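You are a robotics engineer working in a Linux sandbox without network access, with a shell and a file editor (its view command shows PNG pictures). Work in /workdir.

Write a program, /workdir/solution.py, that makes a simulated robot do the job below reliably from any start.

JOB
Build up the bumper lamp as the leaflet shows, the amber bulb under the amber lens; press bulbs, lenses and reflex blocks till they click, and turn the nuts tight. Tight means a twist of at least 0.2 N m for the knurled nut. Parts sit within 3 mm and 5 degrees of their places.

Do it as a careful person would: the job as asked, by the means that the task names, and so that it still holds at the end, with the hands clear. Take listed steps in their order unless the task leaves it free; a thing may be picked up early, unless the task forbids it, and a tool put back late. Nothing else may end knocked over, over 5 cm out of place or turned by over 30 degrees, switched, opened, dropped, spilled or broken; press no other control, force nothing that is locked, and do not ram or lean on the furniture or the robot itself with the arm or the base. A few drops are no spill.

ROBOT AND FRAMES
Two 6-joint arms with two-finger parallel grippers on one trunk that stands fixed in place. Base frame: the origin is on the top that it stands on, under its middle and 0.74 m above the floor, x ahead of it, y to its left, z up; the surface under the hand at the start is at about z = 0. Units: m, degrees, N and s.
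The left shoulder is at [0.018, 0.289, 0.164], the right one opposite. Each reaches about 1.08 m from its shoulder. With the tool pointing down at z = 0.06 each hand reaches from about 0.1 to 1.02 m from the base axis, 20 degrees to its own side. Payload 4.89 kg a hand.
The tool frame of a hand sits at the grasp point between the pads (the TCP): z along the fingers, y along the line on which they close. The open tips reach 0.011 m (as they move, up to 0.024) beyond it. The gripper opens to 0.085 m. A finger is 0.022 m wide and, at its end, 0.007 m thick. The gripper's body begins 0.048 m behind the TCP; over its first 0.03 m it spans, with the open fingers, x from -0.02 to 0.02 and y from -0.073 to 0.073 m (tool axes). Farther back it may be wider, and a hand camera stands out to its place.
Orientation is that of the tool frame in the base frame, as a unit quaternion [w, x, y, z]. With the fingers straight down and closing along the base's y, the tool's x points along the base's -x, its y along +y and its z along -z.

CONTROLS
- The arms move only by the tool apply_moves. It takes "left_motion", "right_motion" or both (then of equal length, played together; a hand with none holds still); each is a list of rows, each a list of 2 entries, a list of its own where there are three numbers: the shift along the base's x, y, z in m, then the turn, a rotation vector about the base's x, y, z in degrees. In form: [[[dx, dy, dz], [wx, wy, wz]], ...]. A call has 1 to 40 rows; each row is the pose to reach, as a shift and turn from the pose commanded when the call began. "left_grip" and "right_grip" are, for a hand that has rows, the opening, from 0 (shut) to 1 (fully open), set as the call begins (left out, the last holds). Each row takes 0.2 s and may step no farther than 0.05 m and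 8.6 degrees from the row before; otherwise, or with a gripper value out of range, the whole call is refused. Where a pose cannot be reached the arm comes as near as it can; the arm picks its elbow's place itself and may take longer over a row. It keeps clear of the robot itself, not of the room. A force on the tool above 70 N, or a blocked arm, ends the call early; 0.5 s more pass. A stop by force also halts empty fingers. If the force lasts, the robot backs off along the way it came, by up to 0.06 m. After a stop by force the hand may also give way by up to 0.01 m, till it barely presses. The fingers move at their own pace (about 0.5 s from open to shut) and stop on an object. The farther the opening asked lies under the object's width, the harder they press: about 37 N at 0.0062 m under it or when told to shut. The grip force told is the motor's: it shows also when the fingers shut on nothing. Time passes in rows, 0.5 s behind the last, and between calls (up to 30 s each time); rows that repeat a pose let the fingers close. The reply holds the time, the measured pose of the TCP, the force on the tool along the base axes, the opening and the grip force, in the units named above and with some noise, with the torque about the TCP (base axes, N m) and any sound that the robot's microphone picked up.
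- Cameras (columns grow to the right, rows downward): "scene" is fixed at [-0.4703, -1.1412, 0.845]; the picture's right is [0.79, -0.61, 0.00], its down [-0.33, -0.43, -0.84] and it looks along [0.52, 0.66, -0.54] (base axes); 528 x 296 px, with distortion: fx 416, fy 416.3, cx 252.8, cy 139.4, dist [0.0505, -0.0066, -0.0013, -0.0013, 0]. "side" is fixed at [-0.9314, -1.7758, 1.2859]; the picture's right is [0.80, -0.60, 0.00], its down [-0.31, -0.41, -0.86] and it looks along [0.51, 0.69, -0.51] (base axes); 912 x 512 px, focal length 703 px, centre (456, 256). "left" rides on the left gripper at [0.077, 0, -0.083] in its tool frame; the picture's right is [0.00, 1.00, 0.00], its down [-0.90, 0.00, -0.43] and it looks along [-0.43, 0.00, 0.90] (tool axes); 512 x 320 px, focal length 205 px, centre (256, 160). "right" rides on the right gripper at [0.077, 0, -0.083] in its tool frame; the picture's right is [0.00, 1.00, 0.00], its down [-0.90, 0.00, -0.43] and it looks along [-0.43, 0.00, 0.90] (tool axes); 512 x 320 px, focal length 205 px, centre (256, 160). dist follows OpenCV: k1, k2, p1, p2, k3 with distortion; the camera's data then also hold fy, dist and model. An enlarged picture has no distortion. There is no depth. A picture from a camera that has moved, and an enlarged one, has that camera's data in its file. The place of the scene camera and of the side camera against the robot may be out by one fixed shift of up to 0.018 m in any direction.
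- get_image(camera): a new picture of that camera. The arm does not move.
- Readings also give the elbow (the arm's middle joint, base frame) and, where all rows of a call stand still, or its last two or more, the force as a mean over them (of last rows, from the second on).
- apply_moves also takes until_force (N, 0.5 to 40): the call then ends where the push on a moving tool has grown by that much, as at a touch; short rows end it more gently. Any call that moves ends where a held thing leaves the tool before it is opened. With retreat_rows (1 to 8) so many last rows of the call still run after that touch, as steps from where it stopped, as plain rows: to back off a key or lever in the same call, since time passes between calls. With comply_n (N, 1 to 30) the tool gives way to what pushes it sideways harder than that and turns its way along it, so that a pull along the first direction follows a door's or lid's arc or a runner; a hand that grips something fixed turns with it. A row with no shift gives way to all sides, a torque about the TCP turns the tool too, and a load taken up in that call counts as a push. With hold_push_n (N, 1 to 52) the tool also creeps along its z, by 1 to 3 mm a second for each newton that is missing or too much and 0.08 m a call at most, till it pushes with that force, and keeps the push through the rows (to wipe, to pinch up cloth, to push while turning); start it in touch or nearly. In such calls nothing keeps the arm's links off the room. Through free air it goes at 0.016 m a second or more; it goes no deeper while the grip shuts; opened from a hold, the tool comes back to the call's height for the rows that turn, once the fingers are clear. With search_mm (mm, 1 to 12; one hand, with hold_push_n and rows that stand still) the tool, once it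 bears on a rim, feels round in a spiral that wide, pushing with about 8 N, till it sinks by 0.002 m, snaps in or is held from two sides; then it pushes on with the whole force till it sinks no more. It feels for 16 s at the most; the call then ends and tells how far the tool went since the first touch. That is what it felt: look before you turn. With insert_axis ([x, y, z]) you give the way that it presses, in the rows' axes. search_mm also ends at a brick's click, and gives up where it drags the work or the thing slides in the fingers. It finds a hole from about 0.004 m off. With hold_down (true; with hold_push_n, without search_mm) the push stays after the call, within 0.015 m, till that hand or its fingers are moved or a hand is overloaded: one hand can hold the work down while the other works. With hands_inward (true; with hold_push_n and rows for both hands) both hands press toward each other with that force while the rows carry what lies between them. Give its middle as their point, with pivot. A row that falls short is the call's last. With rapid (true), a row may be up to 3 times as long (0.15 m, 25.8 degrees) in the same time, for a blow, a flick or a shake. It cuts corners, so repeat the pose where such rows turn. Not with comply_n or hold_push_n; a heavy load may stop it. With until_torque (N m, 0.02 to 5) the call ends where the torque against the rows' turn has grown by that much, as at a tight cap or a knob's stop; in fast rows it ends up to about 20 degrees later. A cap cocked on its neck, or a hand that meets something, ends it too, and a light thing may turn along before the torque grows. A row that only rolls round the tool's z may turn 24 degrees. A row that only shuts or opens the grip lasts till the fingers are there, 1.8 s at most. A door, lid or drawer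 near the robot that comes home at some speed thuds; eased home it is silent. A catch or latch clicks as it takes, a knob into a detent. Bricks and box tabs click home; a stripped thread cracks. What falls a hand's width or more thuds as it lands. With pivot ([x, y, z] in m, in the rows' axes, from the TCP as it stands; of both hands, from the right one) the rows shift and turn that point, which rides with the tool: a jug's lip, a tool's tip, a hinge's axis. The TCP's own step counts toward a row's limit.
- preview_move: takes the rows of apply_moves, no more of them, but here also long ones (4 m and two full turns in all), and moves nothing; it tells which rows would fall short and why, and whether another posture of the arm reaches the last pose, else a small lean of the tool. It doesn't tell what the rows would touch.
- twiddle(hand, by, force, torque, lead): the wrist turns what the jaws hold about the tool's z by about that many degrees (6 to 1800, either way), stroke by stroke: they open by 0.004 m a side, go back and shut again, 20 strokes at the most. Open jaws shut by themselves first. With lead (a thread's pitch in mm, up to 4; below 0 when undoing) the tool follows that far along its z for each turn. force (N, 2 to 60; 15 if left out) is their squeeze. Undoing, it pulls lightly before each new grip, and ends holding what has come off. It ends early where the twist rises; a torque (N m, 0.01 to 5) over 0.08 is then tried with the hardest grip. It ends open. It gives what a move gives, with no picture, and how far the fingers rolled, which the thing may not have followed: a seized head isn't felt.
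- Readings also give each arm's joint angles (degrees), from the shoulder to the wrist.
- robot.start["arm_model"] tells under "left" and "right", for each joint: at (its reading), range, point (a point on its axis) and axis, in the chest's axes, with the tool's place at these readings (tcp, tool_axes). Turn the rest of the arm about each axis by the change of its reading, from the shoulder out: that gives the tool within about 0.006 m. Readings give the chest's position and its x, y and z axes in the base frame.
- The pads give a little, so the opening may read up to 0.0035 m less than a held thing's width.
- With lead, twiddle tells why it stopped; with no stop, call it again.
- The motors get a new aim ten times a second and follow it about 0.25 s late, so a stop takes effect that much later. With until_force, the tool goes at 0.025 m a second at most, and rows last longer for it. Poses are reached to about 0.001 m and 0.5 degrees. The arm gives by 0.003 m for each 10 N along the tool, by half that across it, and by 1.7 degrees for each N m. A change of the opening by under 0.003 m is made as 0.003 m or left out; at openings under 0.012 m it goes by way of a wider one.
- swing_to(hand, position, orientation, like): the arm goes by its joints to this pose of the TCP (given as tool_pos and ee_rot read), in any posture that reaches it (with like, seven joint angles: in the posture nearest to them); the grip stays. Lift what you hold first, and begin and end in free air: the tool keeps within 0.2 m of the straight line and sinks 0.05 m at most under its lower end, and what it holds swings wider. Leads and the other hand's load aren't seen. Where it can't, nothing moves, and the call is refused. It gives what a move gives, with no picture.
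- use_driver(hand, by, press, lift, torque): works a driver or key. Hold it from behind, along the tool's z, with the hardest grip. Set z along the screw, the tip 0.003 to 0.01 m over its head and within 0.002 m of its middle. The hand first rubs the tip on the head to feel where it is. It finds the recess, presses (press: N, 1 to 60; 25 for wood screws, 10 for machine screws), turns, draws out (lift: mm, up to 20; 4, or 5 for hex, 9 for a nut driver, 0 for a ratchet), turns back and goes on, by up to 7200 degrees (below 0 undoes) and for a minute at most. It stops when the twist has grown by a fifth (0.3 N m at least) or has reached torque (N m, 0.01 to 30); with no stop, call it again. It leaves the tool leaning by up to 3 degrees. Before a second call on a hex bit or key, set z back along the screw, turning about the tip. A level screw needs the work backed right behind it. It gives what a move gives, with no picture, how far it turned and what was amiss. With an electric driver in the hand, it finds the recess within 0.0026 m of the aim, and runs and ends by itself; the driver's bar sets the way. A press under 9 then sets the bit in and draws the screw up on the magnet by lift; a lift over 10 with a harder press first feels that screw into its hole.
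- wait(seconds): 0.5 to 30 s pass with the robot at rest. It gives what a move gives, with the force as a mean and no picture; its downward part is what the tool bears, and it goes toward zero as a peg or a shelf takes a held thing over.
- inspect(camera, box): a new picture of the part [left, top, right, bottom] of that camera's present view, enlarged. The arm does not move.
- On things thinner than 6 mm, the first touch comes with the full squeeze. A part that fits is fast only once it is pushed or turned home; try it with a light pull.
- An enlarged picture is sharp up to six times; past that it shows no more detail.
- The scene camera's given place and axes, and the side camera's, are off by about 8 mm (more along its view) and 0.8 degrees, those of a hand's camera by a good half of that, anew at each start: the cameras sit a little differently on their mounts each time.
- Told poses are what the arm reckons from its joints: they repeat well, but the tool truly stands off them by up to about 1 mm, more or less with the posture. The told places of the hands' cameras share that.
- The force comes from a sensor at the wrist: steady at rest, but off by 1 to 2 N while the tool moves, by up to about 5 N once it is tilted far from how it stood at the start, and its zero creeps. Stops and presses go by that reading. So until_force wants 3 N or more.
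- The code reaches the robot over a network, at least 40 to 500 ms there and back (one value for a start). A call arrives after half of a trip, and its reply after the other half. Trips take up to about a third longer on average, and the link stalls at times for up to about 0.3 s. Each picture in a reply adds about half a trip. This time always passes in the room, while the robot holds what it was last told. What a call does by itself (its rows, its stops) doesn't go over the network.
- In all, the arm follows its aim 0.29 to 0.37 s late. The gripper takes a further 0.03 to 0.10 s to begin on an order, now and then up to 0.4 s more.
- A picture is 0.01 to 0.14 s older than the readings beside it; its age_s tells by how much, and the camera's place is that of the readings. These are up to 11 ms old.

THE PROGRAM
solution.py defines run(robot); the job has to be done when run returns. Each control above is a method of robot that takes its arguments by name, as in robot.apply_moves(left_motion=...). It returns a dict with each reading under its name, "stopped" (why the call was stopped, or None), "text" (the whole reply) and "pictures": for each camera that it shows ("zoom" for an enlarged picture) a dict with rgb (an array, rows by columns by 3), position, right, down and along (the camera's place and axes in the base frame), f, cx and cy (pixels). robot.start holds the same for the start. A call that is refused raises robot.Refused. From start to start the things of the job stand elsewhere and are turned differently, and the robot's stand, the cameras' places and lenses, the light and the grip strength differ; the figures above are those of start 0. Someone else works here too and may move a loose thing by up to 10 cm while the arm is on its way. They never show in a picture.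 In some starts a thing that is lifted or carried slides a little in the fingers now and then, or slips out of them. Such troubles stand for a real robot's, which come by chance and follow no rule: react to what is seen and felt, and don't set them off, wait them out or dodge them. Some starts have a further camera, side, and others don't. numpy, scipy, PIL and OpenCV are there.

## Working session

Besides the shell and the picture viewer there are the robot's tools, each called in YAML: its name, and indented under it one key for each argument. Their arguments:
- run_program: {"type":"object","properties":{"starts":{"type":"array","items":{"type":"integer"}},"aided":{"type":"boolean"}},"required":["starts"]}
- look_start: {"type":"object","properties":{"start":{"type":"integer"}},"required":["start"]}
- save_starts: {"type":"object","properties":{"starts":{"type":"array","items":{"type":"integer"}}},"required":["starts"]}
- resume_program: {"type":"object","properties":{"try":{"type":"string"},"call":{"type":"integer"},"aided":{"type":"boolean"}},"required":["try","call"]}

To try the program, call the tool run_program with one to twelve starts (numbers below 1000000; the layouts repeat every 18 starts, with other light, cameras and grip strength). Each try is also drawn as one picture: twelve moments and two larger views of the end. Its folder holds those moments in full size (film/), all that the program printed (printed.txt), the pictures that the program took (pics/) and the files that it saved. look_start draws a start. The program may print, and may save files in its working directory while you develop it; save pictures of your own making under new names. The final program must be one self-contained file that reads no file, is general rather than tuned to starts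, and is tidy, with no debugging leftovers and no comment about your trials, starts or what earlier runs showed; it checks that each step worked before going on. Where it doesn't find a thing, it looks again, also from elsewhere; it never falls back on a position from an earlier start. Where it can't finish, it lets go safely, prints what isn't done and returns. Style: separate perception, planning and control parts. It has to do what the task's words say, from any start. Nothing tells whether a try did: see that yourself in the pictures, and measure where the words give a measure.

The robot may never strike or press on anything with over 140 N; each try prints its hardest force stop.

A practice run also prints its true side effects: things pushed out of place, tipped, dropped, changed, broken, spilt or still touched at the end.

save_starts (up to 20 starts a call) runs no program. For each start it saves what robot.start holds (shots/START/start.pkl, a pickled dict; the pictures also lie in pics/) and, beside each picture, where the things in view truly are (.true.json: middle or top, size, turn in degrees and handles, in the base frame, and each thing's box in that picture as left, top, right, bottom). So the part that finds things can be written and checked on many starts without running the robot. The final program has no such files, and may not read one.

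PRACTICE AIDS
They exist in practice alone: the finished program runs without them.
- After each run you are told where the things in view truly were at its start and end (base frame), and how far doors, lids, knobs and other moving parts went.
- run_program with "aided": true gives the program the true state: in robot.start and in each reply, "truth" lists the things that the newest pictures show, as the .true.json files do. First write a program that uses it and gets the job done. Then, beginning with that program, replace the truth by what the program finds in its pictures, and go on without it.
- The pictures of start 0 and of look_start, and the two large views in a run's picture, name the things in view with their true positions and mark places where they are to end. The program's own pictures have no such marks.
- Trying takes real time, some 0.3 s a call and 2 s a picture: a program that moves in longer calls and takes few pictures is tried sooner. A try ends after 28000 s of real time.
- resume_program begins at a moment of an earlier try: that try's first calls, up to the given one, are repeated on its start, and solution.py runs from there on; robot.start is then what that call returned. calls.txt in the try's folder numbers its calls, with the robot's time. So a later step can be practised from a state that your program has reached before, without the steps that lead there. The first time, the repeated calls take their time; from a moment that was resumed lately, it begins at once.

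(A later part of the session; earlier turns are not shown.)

```bash
cd /workdir && cat src/00_head.py src/10_shape.py
```

```text
"""Builds up the rear bumper lamp: reflectors, bulbs, lenses, reflex blocks, bezel and nuts.

The file has five parts: geometry, part models, perception, planning and control; the job
itself comes last. Lengths are in metres, angles in degrees, poses are 4 x 4 matrices.
"""
import functools
import itertools
from dataclasses import dataclass, field

import cv2
import numpy as np
from scipy import ndimage
from scipy.optimize import least_squares
from scipy.spatial import ConvexHull
from scipy.spatial.transform import Rotation

MM = 0.001
HANDS = ("left", "right")
X, Y, Z = np.eye(3)


class Trouble(Exception):
    """A step did not work out; the text says what was seen or felt."""


class NoWay(Trouble):
    """A move was given up before it began."""


class Lost(Trouble):
    """A part has to be looked for."""

    def __init__(self, thing, text):
        super().__init__(f"the {thing.kind.name} {text}")
        self.thing = thing


# ======================================================================================
# Geometry
# ======================================================================================

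def pose(rot=None, at=(0, 0, 0)):
    out = np.eye(4)
    if rot is not None:
        out[:3, :3] = rot
    out[:3, 3] = at
    return out


def shift(*vector):
    return pose(at=np.ravel(vector))


def turn(axis, degrees):
    return pose(Rotation.from_rotvec(np.asarray(axis, float) * degrees, degrees=True).as_matrix())


def raised(p, height):
    return shift(0, 0, height) @ p


def inverse(p):
    return pose(p[:3, :3].T, -p[:3, :3].T @ p[:3, 3])


def carry(p, points):
    """Points given in the frame p, expressed in its parent frame."""
    return np.asarray(points) @ p[:3, :3].T + p[:3, 3]


def unit(v):
    return v / np.maximum(np.linalg.norm(v, axis=-1, keepdims=True), 1e-12)


def rotvec(rot):
    return Rotation.from_matrix(rot).as_rotvec(degrees=True)


def from_step(step):
    """The pose of a step: three shifts, then a rotation vector."""
    return pose(Rotation.from_rotvec(step[3:], degrees=True).as_matrix(), step[:3])


def to_step(p):
    return np.r_[p[:3, 3], rotvec(p[:3, :3])]


def nudge(p, step):
    """The pose p shifted along, and turned on the spot about, its parent's axes."""
    return pose(from_step(step)[:3, :3] @ p[:3, :3], p[:3, 3] + step[:3])


def step_between(a, b):
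    """The step by which nudge takes a to b."""
    return np.r_[b[:3, 3] - a[:3, 3], rotvec(b[:3, :3] @ a[:3, :3].T)]


def gap_between(a, b):
    """How far apart two poses are: (metres, degrees)."""
    step = step_between(a, b)
    return np.linalg.norm(step[:3]), np.linalg.norm(step[3:])


def line_of_poses(a, b, stride, swing):
    """Evenly spaced poses from a (left out) to b."""
    far, angle = gap_between(a, b)
    count = max(1, int(np.ceil(max(far / stride, angle / swing))))
    step = step_between(a, b)
    return [nudge(a, step * k / count) for k in range(1, count + 1)]


def angle_between(u, v):
    return np.degrees(np.arccos(np.clip(unit(u) @ unit(v), -1, 1)))


def corners(half, centre=(0, 0, 0)):
    return np.array(list(itertools.product((-1, 1), repeat=3))) * np.asarray(half) + centre


def ring(radius, z, count=32):
    a = np.arange(count) * 2 * np.pi / count
    return np.c_[radius * np.cos(a), radius * np.sin(a), np.full(count, z)]


def rectangle(half_x, half_y, z, centre=(0, 0)):
    return np.array([[centre[0] + i * half_x, centre[1] + j * half_y, z]
                     for i, j in ((1, 1), (-1, 1), (-1, -1), (1, -1))], float)


def rounded(half_x, half_y, radius, z):
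    arc = ring(radius, z, 16) @ turn(Z, 11.25)[:3, :3].T
    radius *= np.cos(np.radians(11.25))
    return arc + np.sign(arc) * [half_x - radius, half_y - radius, 0]


def level_grid(reach, stride):
    """Level shifts within a circle, nearest first."""
    steps = np.arange(-round(reach / stride), round(reach / stride) + 1) * stride
    grid = np.array([[x, y, 0] for x in steps for y in steps if np.hypot(x, y) <= reach + stride / 2])
    return grid[np.argsort(np.linalg.norm(grid, axis=1), kind="stable")]


DOWN = pose(np.diag([-1.0, 1.0, -1.0]))


def tool_at(at, yaw=0.0, lean=0.0):
    """A tool pose: fingers down, the wrist leaning away from the camera's side by lean."""
    return shift(at) @ turn(Z, yaw) @ turn(Y, lean) @ DOWN


# ======================================================================================
# Models of the things (sizes in this part are in millimetres)
# ======================================================================================

ANY, LIGHT, DARK = np.zeros(3), np.full(3, 1 / 3), np.full(3, -1 / 3)
REDDISH, YELLOWISH, BLUISH = np.array([1, -0.5, -0.5]), np.array([0.8, 0.2, -1]), np.array([-1, 0.2, 0.8])
WARM = np.array([0.9, 0.2, -0.3])


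class Shape:
    """The edges by which a thing is seen. An edge's tone tells how its inner side differs in colour."""

    def __init__(self, middle=0.0):
        self.origin = middle * Z
        self.edges = np.zeros((0, 6, 3))  # start, end, the two faces' normals, inward, tone
        self.creases = np.zeros(0, bool)
        self.solids = []

    def _add(self, start, end, first, second, inward, tone, creases):
        columns = (start - self.origin) * MM, (end - self.origin) * MM, first, second, inward, tone
        self.edges = np.r_[self.edges, np.stack(np.broadcast_arrays(*columns), axis=1)]
        self.creases = np.r_[self.creases, np.full(len(start), creases)]
        return self

    def solid(self, points):
        """A convex piece that hides what lies behind it."""
        self.solids.append(np.unique(ConvexHull((points - self.origin) * MM).equations.round(7), axis=0))
        return self

    def outline(self, points, tone):
        """The outline of a convex piece, from whichever side it is seen."""
        hull = ConvexHull(points)
        face, corner = np.nonzero(hull.neighbors > np.arange(len(hull.simplices))[:, None])
        first, second = hull.equations[face, :3], hull.equations[hull.neighbors[face, corner], :3]
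        bent = np.sum(first * second, axis=1) < 0.99999
        start, end = (points[hull.simplices[face, (corner + k) % 3]][bent] for k in (1, 2))
        return self._add(start, end, first[bent], second[bent], -unit(first + second)[bent], tone, False)

    def body(self, points, tone):
        return self.outline(points, tone).solid(points)

    def window(self, points, facing, tone):
        """The rim of an opening that one looks through."""
        following = np.roll(points, -1, axis=0)
        walls = unit(np.cross(Z, following - points))
        return self._add(points, following, facing, walls, -unit(facing + walls), tone, False)

    def lines(self, start, end, facing):
        return self._add(start, end, facing, facing, unit(np.cross(facing, end - start)), ANY, True)

    def loop(self, points, facing, tone=ANY):
        """A flat closed line that shows from the side it is facing."""
        following = np.roll(points, -1, axis=0)
        inward = unit(np.cross(facing, following - points))
        inward *= np.sign(np.sum(inward * (points.mean(axis=0) - points)))
        return self._add(points, following, facing, facing, inward, tone, True)


def block_of(half_x, half_y, low, high, centre=(0, 0)):
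    return np.r_[rectangle(half_x, half_y, low, centre), rectangle(half_x, half_y, high, centre)]


def box_of(points):
    low, high = points.min(axis=0) * MM, points.max(axis=0) * MM
    return shift((low + high) / 2), (high - low) / 2


@dataclass(eq=False)
class Kind:
    """A sort of thing: how it looks, the boxes that it fills and the ways in which it can lie."""
    name: str
    colour: str
    shape: Shape
    boxes: list
    rests: list = field(default_factory=lambda: [np.eye(4)])
    yaws: range = range(0, 180, 10)
    pattern: float = 0.0  # the pitch of the pattern by which its top is told from its bottom

    @property
    def half(self):
        return np.max([np.abs(carry(at, corners(half))).max(axis=0) for at, half in self.boxes], axis=0)


@dataclass(eq=False)
class Thing:
    kind: Kind
    pose: np.ndarray
    fitted: bool = False
    top_known: bool = False

    @property
    def at(self):
        return self.pose[:3, 3]

    def boxes(self):
        return [(self.pose @ at, half) for at, half in self.kind.boxes]

    def corners(self, margin=0.0):
        return np.concatenate([carry(at, corners(half + margin)) for at, half in self.boxes()])


def boxy_part(name, colour, shape, size, pattern=0.0):
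    """A part whose origin is its middle and that can lie on any face; the first rest is upright."""
    half = np.array(size) * MM / 2
    rests = [shift(half[2] * Z), shift(half[1] * Z) @ turn(X, 90), shift(half[0] * Z) @ turn(Y, 90)]
    return Kind(name, colour, shape, [(np.eye(4), half)], rests, pattern=pattern * MM)


def reflector():
    shape = Shape(10.25).outline(np.r_[block_of(25.8, 17.5, 0, 19.1), rectangle(24.7, 16.4, 20.5)], ANY)
    rings = [rectangle(25.8, 17.5, 0), rectangle(25.8, 17.5, 19.1), rectangle(24.7, 16.4, 20.5),
             rectangle(23.35, 14.9, 20.5), rectangle(11.5, 7.05, 7.4), rectangle(11.5, 7.05, 0)]
    for k in range(4):
        shape.solid(np.concatenate([points[[k - 1, k]] for points in rings]))
    shape.loop(rings[3], Z).lines(rings[3], rings[4], Z).loop(rings[4], Z).loop(rings[5], -Z, DARK)
    kind = boxy_part("reflector", "grey", shape, (51.6, 35, 20.5))
    kind.rests.append(kind.rests[0] @ turn(X, 180))
    return kind


def bulb(name, colour, tone):
    profile = ((5.5, 14), (8.9, 18), (9.95, 22), (9.95, 35), (8.1, 39.1), (5.3, 41.1), (1, 42))
    shape = Shape(21).body(np.r_[rectangle(6.8, 1.8, 0), block_of(8, 3, 1.2, 13.9)], DARK)
    shape.body(np.concatenate([ring(radius, z, 20) for radius, z in profile]), tone)
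    rests = [shift(0.01 * Z) @ turn(Y, 90) @ turn(Z, roll) for roll in (-15, 15, -45, 45, 90)]
    boxes = [box_of(block_of(10, 10, -7, 21)), box_of(block_of(8, 3, -21, -7))]
    return Kind(name, colour, shape, boxes, rests, range(0, 360, 12))


def lens(colour, tone):
    top = [rounded(26 + 4 * np.cos(a), 17.6 + 4 * np.cos(a), 4 * np.cos(a) + 0.01, 48.2 + 4 * np.sin(a))
           for a in np.radians([0, 30, 60, 90])]
    shape = Shape(26.5).body(np.concatenate(top + [rounded(30, 21.6, 4, 3.6), rounded(28.9, 20.5, 2.9, 0.8)]), tone)
    return boxy_part(colour + " lens", colour, shape, (60, 43.2, 53), 3.9)


def reflex_block():
    shape = Shape(13).body(np.r_[block_of(11, 21.6, 0, 23.15), rectangle(8.85, 19.45, 25.65)], REDDISH)
    return boxy_part("reflex block", "red", shape, (22, 43.2, 26), 3.0)


def nut():
    points = np.r_[ring(12, 0), ring(12.95, 1), ring(12.95, 15), ring(12, 16)]
    shape = Shape(8).body(points, YELLOWISH).loop(ring(3.6, 16, 12), Z, DARK).loop(ring(3.6, 0, 12), -Z, DARK)
    return Kind("nut", "brass", shape, [box_of(block_of(13, 13, -8, 8))], [shift(0.008 * Z)], range(1))


def bezel():
    shape = Shape(5.75).outline(np.r_[rounded(167.8, 28.9, 6, 0.2), rounded(167.8, 28.9, 6, 11.3)], DARK)
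    pieces = []
    for side, z in ((-1, 0.2), (1, 11.3)):
        shape.window(rectangle(121.8, 22.55, z), side * Z, DARK)
        shape.loop(ring(4, 11.3, 12) + 150 * side * X, Z, DARK)
        pieces += [block_of(165, 3.15, 0.2, 11.3, (0, 25.75 * side)), block_of(23, 27, 0.2, 11.3, (144.8 * side, 0))]
    for piece in pieces:
        shape.solid(piece)
    boxes = [box_of(piece - shape.origin) for piece in pieces]
    return Kind("bezel", "black", shape, boxes, [shift(0.015 * Z)], range(0, 180, 3))


BAYS, END_BAYS, STUDS = (-64, 0, 64), (-109, 109), (-150, 150)
FLOOR, RIM, SOCKET_TOP, STUD_TOP, STRIP_PLACE = 24, 30.2, 37.5, 55, (37.5, 11.1)


def housing():
    shape = Shape().body(block_of(168, 28.9, 11.1, RIM), DARK).loop(rectangle(121.7, 23.05, RIM), Z)
    shape.loop(rectangle(189.7, 50.45, 11.1, (0, 6.5)), Z).solid(block_of(189.7, 50.45, 0, 11, (0, 6.5)))
    pieces = [block_of(190, 51, 0, 11, (0, 6.5)), block_of(168, 29, 0, RIM), block_of(187, 19, 0, 25)]
    for x in BAYS:
        shape.loop(rectangle(11.1, 6.7, SOCKET_TOP, (x, 0)), Z, LIGHT)
        shape.loop(rectangle(8.3, 3.3, SOCKET_TOP - 0.2, (x, 0)), Z, DARK)
        shape.loop(rectangle(26.1, 4.6, STRIP_PLACE[1], (x, STRIP_PLACE[0])), Z, X)
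        pieces.append(block_of(11.5, 7, FLOOR, SOCKET_TOP + 0.5, (x, 0)))
    for x in STUDS:
        shape.body(np.r_[ring(2.9, RIM, 12), ring(2.9, STUD_TOP, 12)] + x * X, LIGHT)
        pieces.append(block_of(3, 3, RIM, STUD_TOP, (x, 0)))
    return Kind("housing", "dark", shape, [box_of(piece) for piece in pieces], yaws=range(0, 360, 3))


def leaflet():
    face = np.array([[210, -96.5, 0], [210, 57, 265], [-210, 57, 265], [-210, -96.5, 0]])
    slope = np.degrees(np.arctan2(153.5, 265))
    shape = Shape().loop(face, turn(X, -slope)[:3, :3] @ -Y, WARM).solid(np.r_[face, rectangle(210, 96.5, 0)])
    slab = shift(face.mean(axis=0) * MM) @ turn(X, -slope) @ shift(0.03 * Y), np.array([213, 33, 153]) * MM
    return Kind("leaflet", "white", shape, [slab, box_of(block_of(213, 25, 0, 268, (0, 75)))])


def prop(name, colour, tone, pieces):
    shape = Shape()
    for piece in pieces:
        shape.body(piece, tone)
    return Kind(name, colour, shape, [box_of(piece) for piece in pieces], yaws=range(0, 180, 5))


REFLECTOR, BLOCK, NUT, BEZEL, HOUSING, LEAFLET = reflector(), reflex_block(), nut(), bezel(), housing(), leaflet()
BULBS = CLEAR_BULB, AMBER_BULB = bulb("clear bulb", "white", LIGHT), bulb("amber bulb", "amber", YELLOWISH)
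LENSES = {"white": lens("white", LIGHT), "red": lens("red", REDDISH), "amber": lens("amber", YELLOWISH)}
KIT = {REFLECTOR: 3, CLEAR_BULB: 2, AMBER_BULB: 1, **dict.fromkeys(LENSES.values(), 1), BLOCK: 2, NUT: 2}
PROPS = (prop("parts box", "brown", YELLOWISH, [block_of(110, 60, 0, 100)]),
         prop("bulb stand", "blue", BLUISH, [block_of(74.5, 24, 0, 4)]
              + [block_of(12.5, 8, 4, 16, (x, 0)) for x in (-50, 0, 50)]),
         prop("bezel rest", "brown", YELLOWISH, [block_of(101, 9, 0, 2)]
              + [block_of(6.5, 37.5, 0, 12, (x, 0)) for x in (-101, 101)]))


@dataclass
class Fitting:
    """How a part goes in. Heights are those of its middle: at home, and from there up."""
    height: float
    hover: float
    entry: float
    push: float
    clicks: bool = False
    let_go: tuple = (0,)


FITTINGS = {REFLECTOR: Fitting(34.3, 30, 17, 8),
            **dict.fromkeys(BULBS, Fitting(49, 28, 13, 10, True, (1.5, 3, 4.5))),
            **dict.fromkeys(LENSES.values(), Fitting(50.5, 64, 10, 10, True)),
            BLOCK: Fitting(37, 64, 10, 10, True),
            BEZEL: Fitting(36, 58, 28, 10),
            NUT: Fitting(49.5, 28, 18, 4, False, (13,))}
```

```bash
cd /workdir && cat src/80_work.py exp/common.py exp/m3.py
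```

```text
FIRM_SQUEEZE = 0.0065


class Worker:
    """Takes parts, carries them and makes them fast."""

    def __init__(self, rig, scout):
        self.rig, self.world, self.scout, self.planner = rig, rig.world, scout, Planner(rig)
        self.held = None  # the arm, the thing and the grasp

    def bring(self, seat):
        """Brings a part of the seat's kind into the seat, by way of the bench where it has to be taken anew."""
        for _ in range(8):
            thing, legs = self.choose(seat)
            for leg in legs[:12]:
                try:
                    note("leg", thing.kind.name, leg.arm.hand, leg.final, leg.cost, leg.grasp.tool, leg.place)
                    if (self.held or self.take(thing, leg)) and self.deliver(leg, seat):
                        return thing
                    break
                except NoWay as trouble:
                    note(trouble)
                    if self.held and leg.grasp is not self.held[2]:
                        break
            else:
                raise Trouble(f"no way was found to bring the {thing.kind.name} to its seat")
        raise Trouble(f"the {seat.kind.name} did not get to its seat")

    def choose(self, seat):
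        """The part that is easiest to bring, and the ways to begin."""
        if self.held:
            arm, thing, grasp = self.held
            return thing, self.planner.legs(thing, seat, (arm, grasp))
        options = []
        for thing in sorted(self.world.loose(seat.kind), key=lambda t: np.linalg.norm(t.at - self.world.housing.at)):
            if thing.kind.pattern and not thing.top_known:
                self.scout.find_top(thing)
            options.append((thing, self.planner.legs(thing, seat)))
            if options[-1][1] and options[-1][1][0].final:
                return options[-1]
        return min(options, key=lambda option: option[1][0].cost if option[1] else np.inf)

    def take(self, thing, leg):
        """Looks at the part from just above it and grips it. False if it lies otherwise than planned for."""
        arm, planned = leg.arm, thing.pose @ leg.grasp.tool
        opening = min(FULL_OPENING, leg.grasp.width + 2 * FINGER_PLAY)
        self.rig.travel(arm, raised(planned, HOVER), grip=opening, onward=[planned])
        self.scout.refit(thing, self.rig.picture(arm, thing.corners(0.01)))
        grasp = min(grasps_for(thing), key=lambda g: np.dot(gap_between(thing.pose @ g.tool, planned), [1, 0.001]))
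        target = thing.pose @ grasp.tool
        far, angle = gap_between(target, planned)
        if far > 0.004 or angle > 6:
            return False
        arm.go(arm.aim_for(raised(target, 0.03)))
        touched = arm.feel(target, 6, 0.005)
        note("down", touched, step_between(target, arm.tool))
        if touched and arm.tool[2, 3] > target[2, 3] + 0.003:
            arm.rise(HOVER)
            raise Lost(thing, "could not be reached: the fingers met something")
        arm.set_grip(max(0.0, grasp.width - FIRM_SQUEEZE))
        note("shut", arm.opening, grasp.width)
        if not self.grips(arm, grasp):
            arm.set_grip(opening)
            arm.rise(HOVER)
            raise Lost(thing, "was not gripped as planned")
        self.held = arm, thing, Grasp(grasp.tool, grasp.width)
        arm.rise(HOVER)
        return True

    @staticmethod
    def grips(arm, grasp):
        return -0.004 < arm.opening - grasp.width < 0.003 and arm.readings[arm.hand + "_finger_force"] > 5

    def deliver(self, leg, seat):
        """Carries the held part to the leg's place and leaves it there. True once it is in its seat."""
        arm, thing, grasp = self.held
        place = leg.place
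        if leg.final:
            place = arm.housing @ inverse(self.world.housing.pose) @ place
        home = seat.poses(arm.housing)[0][2, 3]
        height = home + FITTINGS[thing.kind].hover * MM - place[2, 3] if leg.final else 0.035
        self.rig.travel(arm, raised(place @ grasp.tool, height), load=load_balls(thing.kind, grasp), without=[thing])
        if leg.final:
            return self.insert(place, seat)
        self.look_in_hand()
        self.set_down(place)
        return False

    def look_in_hand(self, also=np.zeros((0, 3))):
        """Measures how the part sits between the pads. Returns the picture."""
        arm, thing, grasp = self.held
        thing.pose = arm.tool @ inverse(grasp.tool)
        picture = self.rig.picture(arm, np.r_[thing.corners(0.008), also])
        fit = held_fit(thing.kind, thing.pose, picture)
        keep("held", [picture], kind=thing.kind.name, at=fit.pose, start=thing.pose, housing=arm.housing)
        note("in hand", fit.score, fit.seen, inverse(arm.tool) @ fit.pose @ grasp.tool)
        if fit.score > 0.45:
            thing.pose, grasp.tool = fit.pose, inverse(fit.pose) @ arm.tool
        return picture

    def set_down(self, place):
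        arm, thing, grasp = self.held
        target = place @ grasp.tool
        arm.go(arm.aim_for(raised(target, 0.02)))
        touched = arm.feel(raised(target, -0.004), 4, 0.002)
        note("set down", touched, step_between(target, arm.tool))
        if arm.tool[2, 3] > target[2, 3] + 0.006:
            self.world.unexplored.append((place, np.full(3, 0.03)))
            arm.rise(HOVER)
            raise Trouble("something lies where the part was to be set down")
        self.let_go(place, 2 * FINGER_PLAY)

    def let_go(self, place, play):
        arm, thing, grasp = self.held
        self.held, thing.pose = None, place
        arm.set_grip(min(FULL_OPENING, grasp.width + play))
        arm.rise(HOVER)

    def insert(self, place, seat):
        """Lowers the held part into its seat; where it catches, looks again and then feels for the way in."""
        arm, thing, grasp = self.held
        fitting, arm.heard = FITTINGS[thing.kind], ""
        home = seat.poses(arm.housing)[0][2, 3]
        hover, entry = (home + height * MM - place[2, 3] for height in (fitting.hover, fitting.entry))
        for attempt in range(3):
            picture = self.look_in_hand(place[:3, 3] + corners([0.03, 0.03, 0]))
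            fit = fit_edges(HOUSING.shape, arm.housing, [picture], [0.0006, 0.0006, 0.0006, 0.03, 0.03, 0.1], 1.5 * MM,
                            [thing] + [other for other in self.world.things if other.fitted])
            note("housing", fit.score, fit.seen, step_between(arm.housing, fit.pose))
            target = place @ grasp.tool
            if not self.planner.fits_there(arm, thing, place, grasp):
                return False
            arm.go(arm.aim_for(raised(target, hover)))
            caught = hover - entry > 0.02 and arm.feel(raised(target, entry), fitting.push, 0.005)
            if not caught:
                arm.go(arm.aim_for(raised(target, entry)))
                note("entry", step_between(target, arm.tool))
                arm.feel(raised(target, -0.002), fitting.push, 0.001)
            note("inserted", caught, step_between(target, arm.tool), arm.heard)
            if attempt and arm.tool[2, 3] > target[2, 3] + 0.003:
                reply = arm.play([arm.aim] * 2, hold_push_n=fitting.push + 2, search_mm=4, insert_axis=[0, 0, -1])
                note("searched", step_between(target, arm.tool), arm.heard)
            if arm.tool[2, 3] < target[2, 3] + 0.003:
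                if thing.kind is not NUT:
                    self.let_go(arm.tool @ inverse(grasp.tool), 0.008)
                return True
            arm.go(raised(target, hover))
        raise Trouble(f"the {thing.kind.name} would not go into its seat")

    def check_seat(self, arm, thing, seat):
        """Makes sure by a picture that the part stands in its seat."""
        home = min(seat.poses(arm.housing), key=lambda home: gap_between(home, thing.pose)[1])
        thing.pose = home
        picture = self.rig.picture(arm, thing.corners(0.012))
        fit = fit_edges(thing.kind.shape, home, [picture], [0.002, 0.002, 0.003, 3, 3, 3], 3 * MM, self.world.others(thing))
        keep("seated", [picture], kind=thing.kind.name, at=fit.pose)
        note("seated", fit.score, fit.seen, step_between(home, fit.pose))

    def press(self, thing, seat):
        """Presses on the part's top with the shut fingertips, harder and harder, till it clicks."""
        top = thing.kind.half[2] * Z
        heard = self.rig.working.heard
        thing.pose = seat.poses(self.world.housing.pose)[0]
        grasps = [grasp for closing in ring(1, 0, 8)[:4] for grasp in both_ways(top, -Z, closing, 0.0)]
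        arm, tool = self.reach(self.planner.top_touches(thing, grasps), 0.0)
        self.check_seat(arm, thing, seat)
        arm.heard = heard
        arm.go(arm.aim_for(raised(tool, 0.014)))
        arm.feel(raised(tool, -0.004), 4, 0.0015)
        note("touch", step_between(tool, arm.tool))
        for force in (25, 40):
            if "snap" not in arm.heard:
                arm.feel(raised(tool, -0.02), force, 0.001)
                note("press", force, step_between(tool, arm.tool), arm.heard)
        if "snap" not in arm.heard:
            arm.play([arm.aim] * 15, hold_push_n=52)
            note("press", 52, step_between(tool, arm.tool), arm.heard)
        arm.rise(HOVER)
        if "snap" not in arm.heard:
            raise Trouble(f"the {thing.kind.name} did not click")

    def reach(self, touches, grip):
        """Takes an arm to above the first of the tool poses that it can get to."""
        for arm, tool in touches:
            tool = arm.housing @ inverse(self.world.housing.pose) @ tool
            try:
                self.rig.travel(arm, raised(tool, 0.04), grip=grip)
                return arm, tool
            except NoWay:
                continue
        raise Trouble("the seat cannot be reached from above")
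import pickle, time, os
KEPT=[]
T0=time.time()
def dump(obj,name):
    pickle.dump(obj,open(name,'wb'))
def pd(p):
    d=dict(p.__dict__)
    return {k:d[k] for k in('rgb','told','pose','f','centre','hand','tool','opening','rods','size')}
def keep(name,pictures,**extra):
    for p in pictures: KEPT.append(dict(pd(p),name=name,call=CALLS[0],**extra))
LOG=open('log.txt','w'); REPLIES=open('replies.txt','w')
CALLS=[0]
def _fmt(x):
    if isinstance(x,np.ndarray):
        if x.shape==(4,4): x=to_step(x)
        if x.shape==(6,): return '['+' '.join('%.1f'%v for v in x*[1e3,1e3,1e3,1,1,1])+']'
        return '['+' '.join('%.4g'%v for v in x.ravel())+']'
    if isinstance(x,(tuple,list)): return '('+' '.join(_fmt(v) for v in x)+')'
    if isinstance(x,(float,np.floating)): return '%.4g'%x
    return str(x)
def note(*a):
    LOG.write('%4.0f #%d '%(time.time()-T0,CALLS[0])+' '.join(_fmt(x) for x in a)+'\n'); LOG.flush()
class Spy:
    def __init__(self,robot,start=None):
        self._r=robot; self.start=start or robot.start; self.Refused=robot.Refused; self.last=None
    def __getattr__(self,name):
        f=getattr(self._r,name)
        def g(**k):
            CALLS[0]+=1
            REPLIES.write('#%d %s %s\n'%(CALLS[0],name,{a:(len(b) if a.endswith('motion') else b) for a,b in k.items()}))
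            r=f(**k)
            if name not in('inspect','get_image'): REPLIES.write('   '+r['text'].replace('\n',' | ')+'\n')
            REPLIES.flush(); return r
        return g
KINDS={k.name:k for k in list(KIT)+[BEZEL,HOUSING,LEAFLET]+list(PROPS)}
def save_state(rig,tag=None):
    st=rig.robot.start
    dump(dict(call=CALLS[0],things=[dict(t.__dict__,kind=t.kind.name) for t in rig.world.things],
      arms=[{k:getattr(a,k) for k in('camera_fix','housing','aim','grip')} for a in rig.arms],
      readings={k:v for k,v in rig.readings.items() if k not in('pictures','truth')},
      start={'arm_model':st['arm_model'],'chest position':st['chest position'],'pictures':{h:{'f':st['pictures'][h]['f']} for h in HANDS}}),'state_%d.pkl'%CALLS[0])
    note('STATE',tag)
def load_state(robot,path):
    s=pickle.load(open(path,'rb')); CALLS[0]=s['call']
    start={**s['readings'],**{k:v for k,v in robot.start.items() if k!='pictures'},**s['start']}
    world=World(); world.unexplored=[]
    world.things=[Thing(**dict(t,kind=KINDS[t['kind']])) for t in s['things']]; world.housing=world.things[0]
    rig=Rig(Spy(robot,start),world)
    for a,d in zip(rig.arms,s['arms']): a.__dict__.update(d)
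    return rig
def begin(robot):
    world=World(); rig=Rig(Spy(robot),world)
    for arm in rig.arms:
        t=arm.tool.copy(); t[2,3]=max(t[2,3],0.35); arm.go(t)
    return rig
def run(robot):
    rig=load_state(robot,'/workdir/runs/015_start7/state_209.pkl'); w=rig.world; scout=Scout(rig); wk=Worker(rig,scout)
    t=[t for t in w.things if t.kind is AMBER_BULB][0]; t.fitted=False; t.pose=shift(.328,.114,0)@AMBER_BULB.rests[0]
    for t in w.things:
        if t.kind is LENSES['amber']: t.pose[:2,3]=.231,-.498
        if t.kind is LENSES['white']: t.pose[:2,3]=.021,-.267
    try:
        seats=[Seat(AMBER_BULB,64)]+[Seat(LENSES[c],x) for c,x in zip(('white','red','amber'),BAYS)]+[Seat(BLOCK,x) for x in END_BAYS]+[Seat(BEZEL,0)]
        for seat in seats:
            for k in range(3):
                try:
                    t=wk.bring(seat)
                    if FITTINGS[t.kind].clicks: wk.press(t,seat)
                    else: wk.check_seat(rig.working,t,seat)
                    t.fitted=True; save_state(rig); break
                except Lost as e:
                    note('LOST',e); scout.find_again(e.thing)
    finally: dump(KEPT,'kept.pkl')
```

```bash
cd /workdir && cat src/20_picture.py src/25_edges.py
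```

```text
# ======================================================================================
# Perception: pictures
# ======================================================================================

WIDE_SIZE = np.array([512, 320])
CAMERA_MOUNT = pose(Rotation.from_euler("xyz", [-25.5, 0, 90], degrees=True).as_matrix(), [0.0768, 0, -0.0836])


def behind_solids(points, eye, solids, slack):
    """Which points are hidden from the eye by convex solids that are shrunk by slack."""
    hidden = np.zeros(len(points), bool)
    for planes in solids:
        slope = (eye - points) @ planes[:, :3].T
        slope[np.abs(slope) < 1e-12] = 1e-12
        cross = -(points @ planes[:, :3].T + planes[:, 3] + slack) / slope
        enter = np.where(slope < 0, cross, 0).max(axis=1).clip(0)
        leave = np.where(slope > 0, cross, 1).min(axis=1).clip(None, 1)
        hidden |= enter < leave
    return hidden


@functools.cache
def finger_solids(opening):
    """The gripper as convex pieces in the tool frame, for an opening in millimetres."""
    tip, half, hand = fingertip(opening * MM) / MM, opening / 2, Shape()
    for side in (-1, 1):
        hand.solid(corners([11, 3.8, 20], [0, side * (half + 3.8), tip - 20]))
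        hand.solid(np.r_[corners([19.5, 9, 7], [0, side * (half + 6), tip - 46]),
                         corners([14, 8, 8], [0, side * (half + 26), tip - 50]),
                         corners([19.5, 30, 8], [0, side * 36, -85])])
    return hand.solid(corners([20, 40, 30], [0, 0, -78])).solids


class View:
    """What a hand's camera can see from one posture of the robot."""

    def __init__(self, camera, focal, tool, opening, rods):
        self.pose, self.f, self.tool, self.opening, self.rods = camera, focal, tool, opening, rods
        self.size, self.centre = WIDE_SIZE, WIDE_SIZE / 2 - 0.5

    @property
    def eye(self):
        return self.pose[:3, 3]

    def project(self, points):
        local = (points - self.eye) @ self.pose[:3, :3]
        return local[..., :2] / np.maximum(local[..., 2:], 1e-3) * self.f + self.centre

    def rays(self, pixels):
        flat = (np.asarray(pixels, float) - self.centre) / self.f
        return np.concatenate([flat, np.ones_like(flat[..., :1])], axis=-1) @ self.pose[:3, :3].T

    def on_level(self, pixels, height):
        rays = self.rays(pixels)
        return self.eye + rays * (height - self.eye[2]) / rays[..., 2:]

    def scale(self, point):
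        """Pixels for each metre at that point."""
        return self.f / ((point - self.eye) @ self.pose[:3, 2])

    def shows(self, points, others=()):
        """Which points are in the picture and hidden neither by the robot nor by other things."""
        pixels = self.project(points)
        seen = np.all((pixels >= 2) & (pixels <= self.size - 3), axis=1)
        seen &= (points - self.eye) @ self.pose[:3, 2] > 0.01
        into = inverse(self.tool)
        fingers = finger_solids(round(self.opening / MM))
        seen[seen] = ~behind_solids(carry(into, points[seen]), carry(into, self.eye), fingers, -0.0012)
        for thing in others:
            outline = self.project(thing.corners(0.002))
            near = seen & np.all((pixels >= outline.min(axis=0)) & (pixels <= outline.max(axis=0)), axis=1)
            if near.any():
                into = inverse(thing.pose)
                seen[near] = ~behind_solids(carry(into, points[near]), carry(into, self.eye),
                                            thing.kind.shape.solids, -0.0001)
        if seen.any():
            seen[seen] = self._past_rods(points[seen] - self.eye)
        return seen

    def _past_rods(self, sights):
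        starts, ends, radii = self.rods
        counts = (np.linalg.norm(ends - starts, axis=1) / radii * 1.5).astype(int) + 2
        beads = np.concatenate([np.linspace(*rod) for rod in zip(starts, ends, counts)]) - self.eye
        ahead = beads @ self.pose[:3, 2] > 0
        beads, radii = beads[ahead], np.repeat(radii, counts)[ahead]
        length, along = np.sum(sights * sights, axis=1)[:, None], sights @ beads.T
        t = np.clip(along / length, 0, 1)
        return np.all(np.sum(beads * beads, axis=1) - 2 * t * along + t * t * length > radii ** 2, axis=1)


class Picture(View):
    """A picture from a hand's camera. The camera's told place is corrected by the fix."""

    def __init__(self, data, fix, hand, tool, opening, rods):
        axes = Rotation.from_matrix(np.c_[data["right"], data["down"], data["along"]]).as_matrix()
        self.told = pose(axes, data["position"])
        super().__init__(self.told @ fix, data["f"], tool, opening, rods)
        self.hand, self.rgb = hand, np.asarray(data["rgb"])
        self.size, self.centre = np.array(self.rgb.shape[1::-1]), np.array([data["cx"], data["cy"]]) - 0.5
        self.smooth = cv2.GaussianBlur(self.rgb.astype(np.float32), (0, 0), 0.8)

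    def pixels(self, stride=1):
        return np.stack(np.meshgrid(*(np.arange(stride // 2, n, stride) for n in self.size)), axis=-1)

    def covered(self, things, margin=0.0):
        """The pixels that the things' boxes cover."""
        mask = np.zeros(self.rgb.shape[:2], np.uint8)
        for thing in things:
            for at, half in thing.boxes():
                points = carry(at, corners(half + margin))
                if np.any((points - self.eye) @ self.pose[:3, 2] > 0.01):
                    hull = cv2.convexHull(self.project(points).clip(-2e4, 2e4).round().astype(np.int32))
                    cv2.fillConvexPoly(mask, hull, 1)
        return mask > 0

    def open_pixels(self, within=None, level=0.0):
        """The pixels that look past the robot at a level (None: at the hand's distance), and into a box if given."""
        grid = self.pixels(4)
        points = (self.eye + 0.13 * self.rays(grid) if level is None else self.on_level(grid, level)).reshape(-1, 3)
        seen = self.shows(points) & (box_distance(points, within) < 0 if within else True)
        seen = cv2.erode(seen.reshape(grid.shape[:2]).astype(np.uint8), np.ones((3, 3), np.uint8))
        return cv2.resize(seen, tuple(self.size.tolist()), interpolation=cv2.INTER_NEAREST) > 0

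    def colours(self, bench):
        """Masks by colour, judged against the shade of the pixels that mostly show the bench."""
        u, v = np.moveaxis(self.pixels() / 256 - [1, 0.6], -1, 0).astype(np.float32)
        terms, light = np.stack([np.ones_like(u), u, v, u * u, u * v, v * v], axis=-1), np.log(self.smooth + 2)
        picked = bench[::4, ::4] if bench[::4, ::4].sum() > 100 else np.ones_like(bench[::4, ::4])
        some_terms, some_light = terms[::4, ::4][picked], light[::4, ::4][picked]
        miss = some_light - np.percentile(some_light, 55, axis=0)
        for width in (0.2, 0.12, 0.08):
            plain = np.abs(miss).max(axis=1) <= max(width, np.percentile(np.abs(miss).max(axis=1), 10))
            rows = some_terms[plain]
            shade = np.linalg.solve(rows.T @ rows + np.diag([0, 3, 3, 10, 10, 10]), rows.T @ some_light[plain])
            miss = some_light - some_terms @ shade
        hue, strength, value = cv2.split(cv2.cvtColor(np.exp(light - terms @ shade).astype(np.float32),
                                                      cv2.COLOR_RGB2HSV))
        plain, strong = strength < 0.25, (strength > 0.55) & (value > 0.25)
        return {"red": strong & ((hue < 10) | (hue > 345)),
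                "amber": strong & (hue > 14) & (hue < 33) & (value > 0.7),
                "brass": strong & (hue > 35) & (hue < 52),
                "brown": ~plain & (strength < 0.6) & (hue > 25) & (hue < 36),
                "blue": strong & (hue > 195) & (hue < 235),
                "white": plain & (value > 1.2),
                "grey": plain & ((value < 0.7) | (value > 1.25)),
                "dark": plain & (value < 0.7),
                "black": (strength < 0.4) & (value < 0.42),
                "odd": (strength > 0.35) | (value < 0.62) | (value > 1.22)}


# ======================================================================================
# Perception: fitting a model's edges to pictures
# ======================================================================================

def edge_points(shape, at, picture, count):
    """Evenly spread points on the edges that face the camera: (points, image normals pointing in, tones)."""
    start, end, first, second, inward, tone = shape.edges.transpose(1, 0, 2)
    eye = carry(inverse(at), picture.eye)
    fronts = [np.sum((eye - start) * normal, axis=1) > 0 for normal in (first, second)]
    shown = np.nonzero((fronts[0] != fronts[1]) | (shape.creases & fronts[0]))[0]
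    run = picture.project(carry(at, end[shown])) - picture.project(carry(at, start[shown]))
    if len(shown) == 0:
        return np.zeros((0, 3)), np.zeros((0, 2)), np.zeros((0, 3))
    lengths = np.linalg.norm(run, axis=1)
    total = np.cumsum(lengths)
    marks = (np.arange(count) + 0.5) / count * total[-1]
    index = np.searchsorted(total, marks)
    edge, t = shown[index], 1 - (total[index] - marks) / lengths[index]
    local = start[edge] + t[:, None] * (end - start)[edge]
    points = carry(at, local)
    normals = unit(run[index]) @ [[0, 1], [-1, 0]]
    inside = picture.project(carry(at, local + 1e-4 * inward[edge])) - picture.project(points)
    normals *= np.where(np.sum(inside * normals, axis=1) < 0, -1, 1)[:, None]
    keep = ~behind_solids(local, eye, shape.solids, 0.00015)
    return points[keep], normals[keep], tone[edge][keep]


def contrast(slopes, tones):
    """How strongly colour slopes (..., 3) speak for edges of those tones."""
    return np.where(np.any(tones != 0, axis=-1), np.sum(slopes * tones, axis=-1),
                    0.7 * np.sqrt(np.mean(slopes ** 2, axis=-1)))


def look_up(image, pixels, border=cv2.BORDER_CONSTANT):
    flat = pixels.reshape(len(pixels), -1, 2).astype(np.float32)
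    found = cv2.remap(image, flat, None, cv2.INTER_LINEAR, borderMode=border)
    return found.reshape(pixels.shape[:-1] + image.shape[2:])


def edge_offsets(picture, pixels, normals, tones, reach):
    """How far along each normal the picture's edge lies (pixels), and how clear it is (0 to 1)."""
    steps = np.arange(-int(reach) - 3, int(reach) + 4)
    across = normals @ [[0, 1], [-1, 0]]
    grid = (pixels[:, None, None] + steps[:, None, None] * normals[:, None, None]
            + np.array([-2, 0, 2])[:, None] * across[:, None, None])
    profile = look_up(picture.smooth, grid, cv2.BORDER_REPLICATE).mean(axis=2)
    strength = contrast((profile[:, 2:] - profile[:, :-2]) / 2, tones[:, None])
    before, middle, after = strength[:, :-2], strength[:, 1:-1], strength[:, 2:]
    peaks = np.where((middle >= before) & (middle > after), np.clip(middle, 0, None), 0)
    best = np.argmax(peaks ** 0.7 * np.exp(-(steps[2:-2] / (reach + 1)) ** 2), axis=1)
    rows = np.arange(len(pixels))
    b, m, a = before[rows, best], middle[rows, best], after[rows, best]
    fine = np.clip(0.5 * (a - b) / np.maximum(2 * m - a - b, 1e-6), -0.5, 0.5)
    peak = peaks[rows, best]
    return steps[2:-2][best] + fine, peak ** 2 / (peak ** 2 + 2.0 ** 2)


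@dataclass
class Fit:
    """A fitted pose, the share of the visible edges that the pictures bear out, and how sure it is."""
    pose: np.ndarray
    score: float = 0.0
    seen: float = 0.0
    spread: np.ndarray = field(default_factory=lambda: np.eye(6))


def fit_edges(shape, start, pictures, freedom, reach=3 * MM, others=(), frame=np.eye(3), looseness=0.4 * MM):
    """Moves a model from its start until its edges lie on the pictures' edges.

    freedom tells how far the pose may be off: three shifts and three turns along the frame's axes.
    Where there are several pictures, each may be off on its own by about the looseness.
    """
    axes = np.kron(np.eye(2), frame)
    size, count = 6 + 2 * len(pictures), 240
    prior = np.eye(size) / (looseness if len(pictures) > 1 else 1e-6) ** 2
    prior[:6, :6] = axes @ np.diag(1 / np.square(freedom)) @ axes.T
    at, slips, fit = start, np.zeros((len(pictures), 2)), Fit(start)
    for span in np.r_[np.geomspace(reach, 0.5 * MM, 7), 0.4 * MM, 0.4 * MM]:
        rows, misses, weights, scales = [], [], [], []
        for k, picture in enumerate(pictures):
            points, normals, tones = edge_points(shape, at, picture, count)
            seen = picture.shows(points, others)
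            if not seen.any():
                continue
            points, normals, tones = points[seen], normals[seen], tones[seen]
            scale, pixels = picture.scale(points)[:, None], picture.project(points)
            typical = float(np.median(scale))
            offsets, clear = edge_offsets(picture, pixels + slips[k] * typical, normals, tones,
                                          max(2.0, span * typical))
            lean = -np.sum(normals * (pixels - picture.centre), axis=1) / picture.f
            pull = np.c_[normals, lean] @ picture.pose[:3, :3].T * scale
            row = np.zeros((len(points), size))
            row[:, :6] = np.c_[pull, np.radians(np.cross(points - at[:3, 3], pull))]
            row[:, 6 + 2 * k:8 + 2 * k] = normals * typical
            rows.append(row), misses.append(offsets), weights.append(clear)
            scales.append(np.full(len(points), typical))
        if sum(map(len, rows)) < 12:
            return Fit(start)
        rows, misses, weights, scales = map(np.concatenate, (rows, misses, weights, scales))
        moved, change = np.r_[step_between(start, at), slips.ravel()], np.zeros(size)
        for narrowing in (1, 0.6, 0.4, 0.4):
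            width = np.maximum(0.7, narrowing * span * scales)
            trust = weights / (1 + ((misses - rows @ change) / width) ** 2) ** 2 / (4 * width ** 2)
            normal = rows.T @ (rows * trust[:, None]) + prior
            change = np.linalg.solve(normal, rows.T @ (trust * misses) - prior @ moved)
        at, slips = nudge(at, change[:6]), slips + change[6:].reshape(-1, 2)
        close = np.abs(misses - rows @ change) < np.maximum(1.0, 0.3 * MM * scales)
        fit = Fit(at, float(np.mean(weights * close)), len(rows) / count, np.linalg.inv(normal)[:6, :6])
    return fit


def scan_edges(shape, poses, shifts, pictures, masks, keep=1, count=90):
    """Tries every pose at every shift and returns those with the best colour slopes under their edges."""
    scores, counts = np.zeros((2, len(poses), len(shifts)))
    for picture, mask in zip(pictures, masks):
        scale = picture.f / np.linalg.norm(poses[0][:3, 3] - picture.eye)
        blur = max(0.8, 0.6 * np.linalg.norm(shifts[1]) * scale)
        slopes = np.gradient(cv2.GaussianBlur(picture.smooth, (0, 0), blur), axis=(1, 0))
        slopes, mask = np.concatenate(slopes, axis=2) * blur, mask.astype(np.float32)
        for k, at in enumerate(poses):
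            points, normals, tones = edge_points(shape, at, picture, count)
            if len(points) == 0:
                continue
            pixels = picture.project(points[:, None] + shifts)
            found, weights = look_up(slopes, pixels), look_up(mask, pixels)
            across = found[..., :3] * normals[:, None, :1] + found[..., 3:] * normals[:, None, 1:]
            strength = contrast(across, tones[:, None])
            scores[k] += np.sum(weights * strength / (np.abs(strength) + 6), axis=0)
            counts[k] += weights.sum(axis=0)
    scores /= counts + 0.3 * count * np.sqrt(len(pictures))
    return [shift(shifts[np.argmax(scores[k])]) @ poses[k] for k in np.argsort(-scores.max(axis=1))[:keep]]
```

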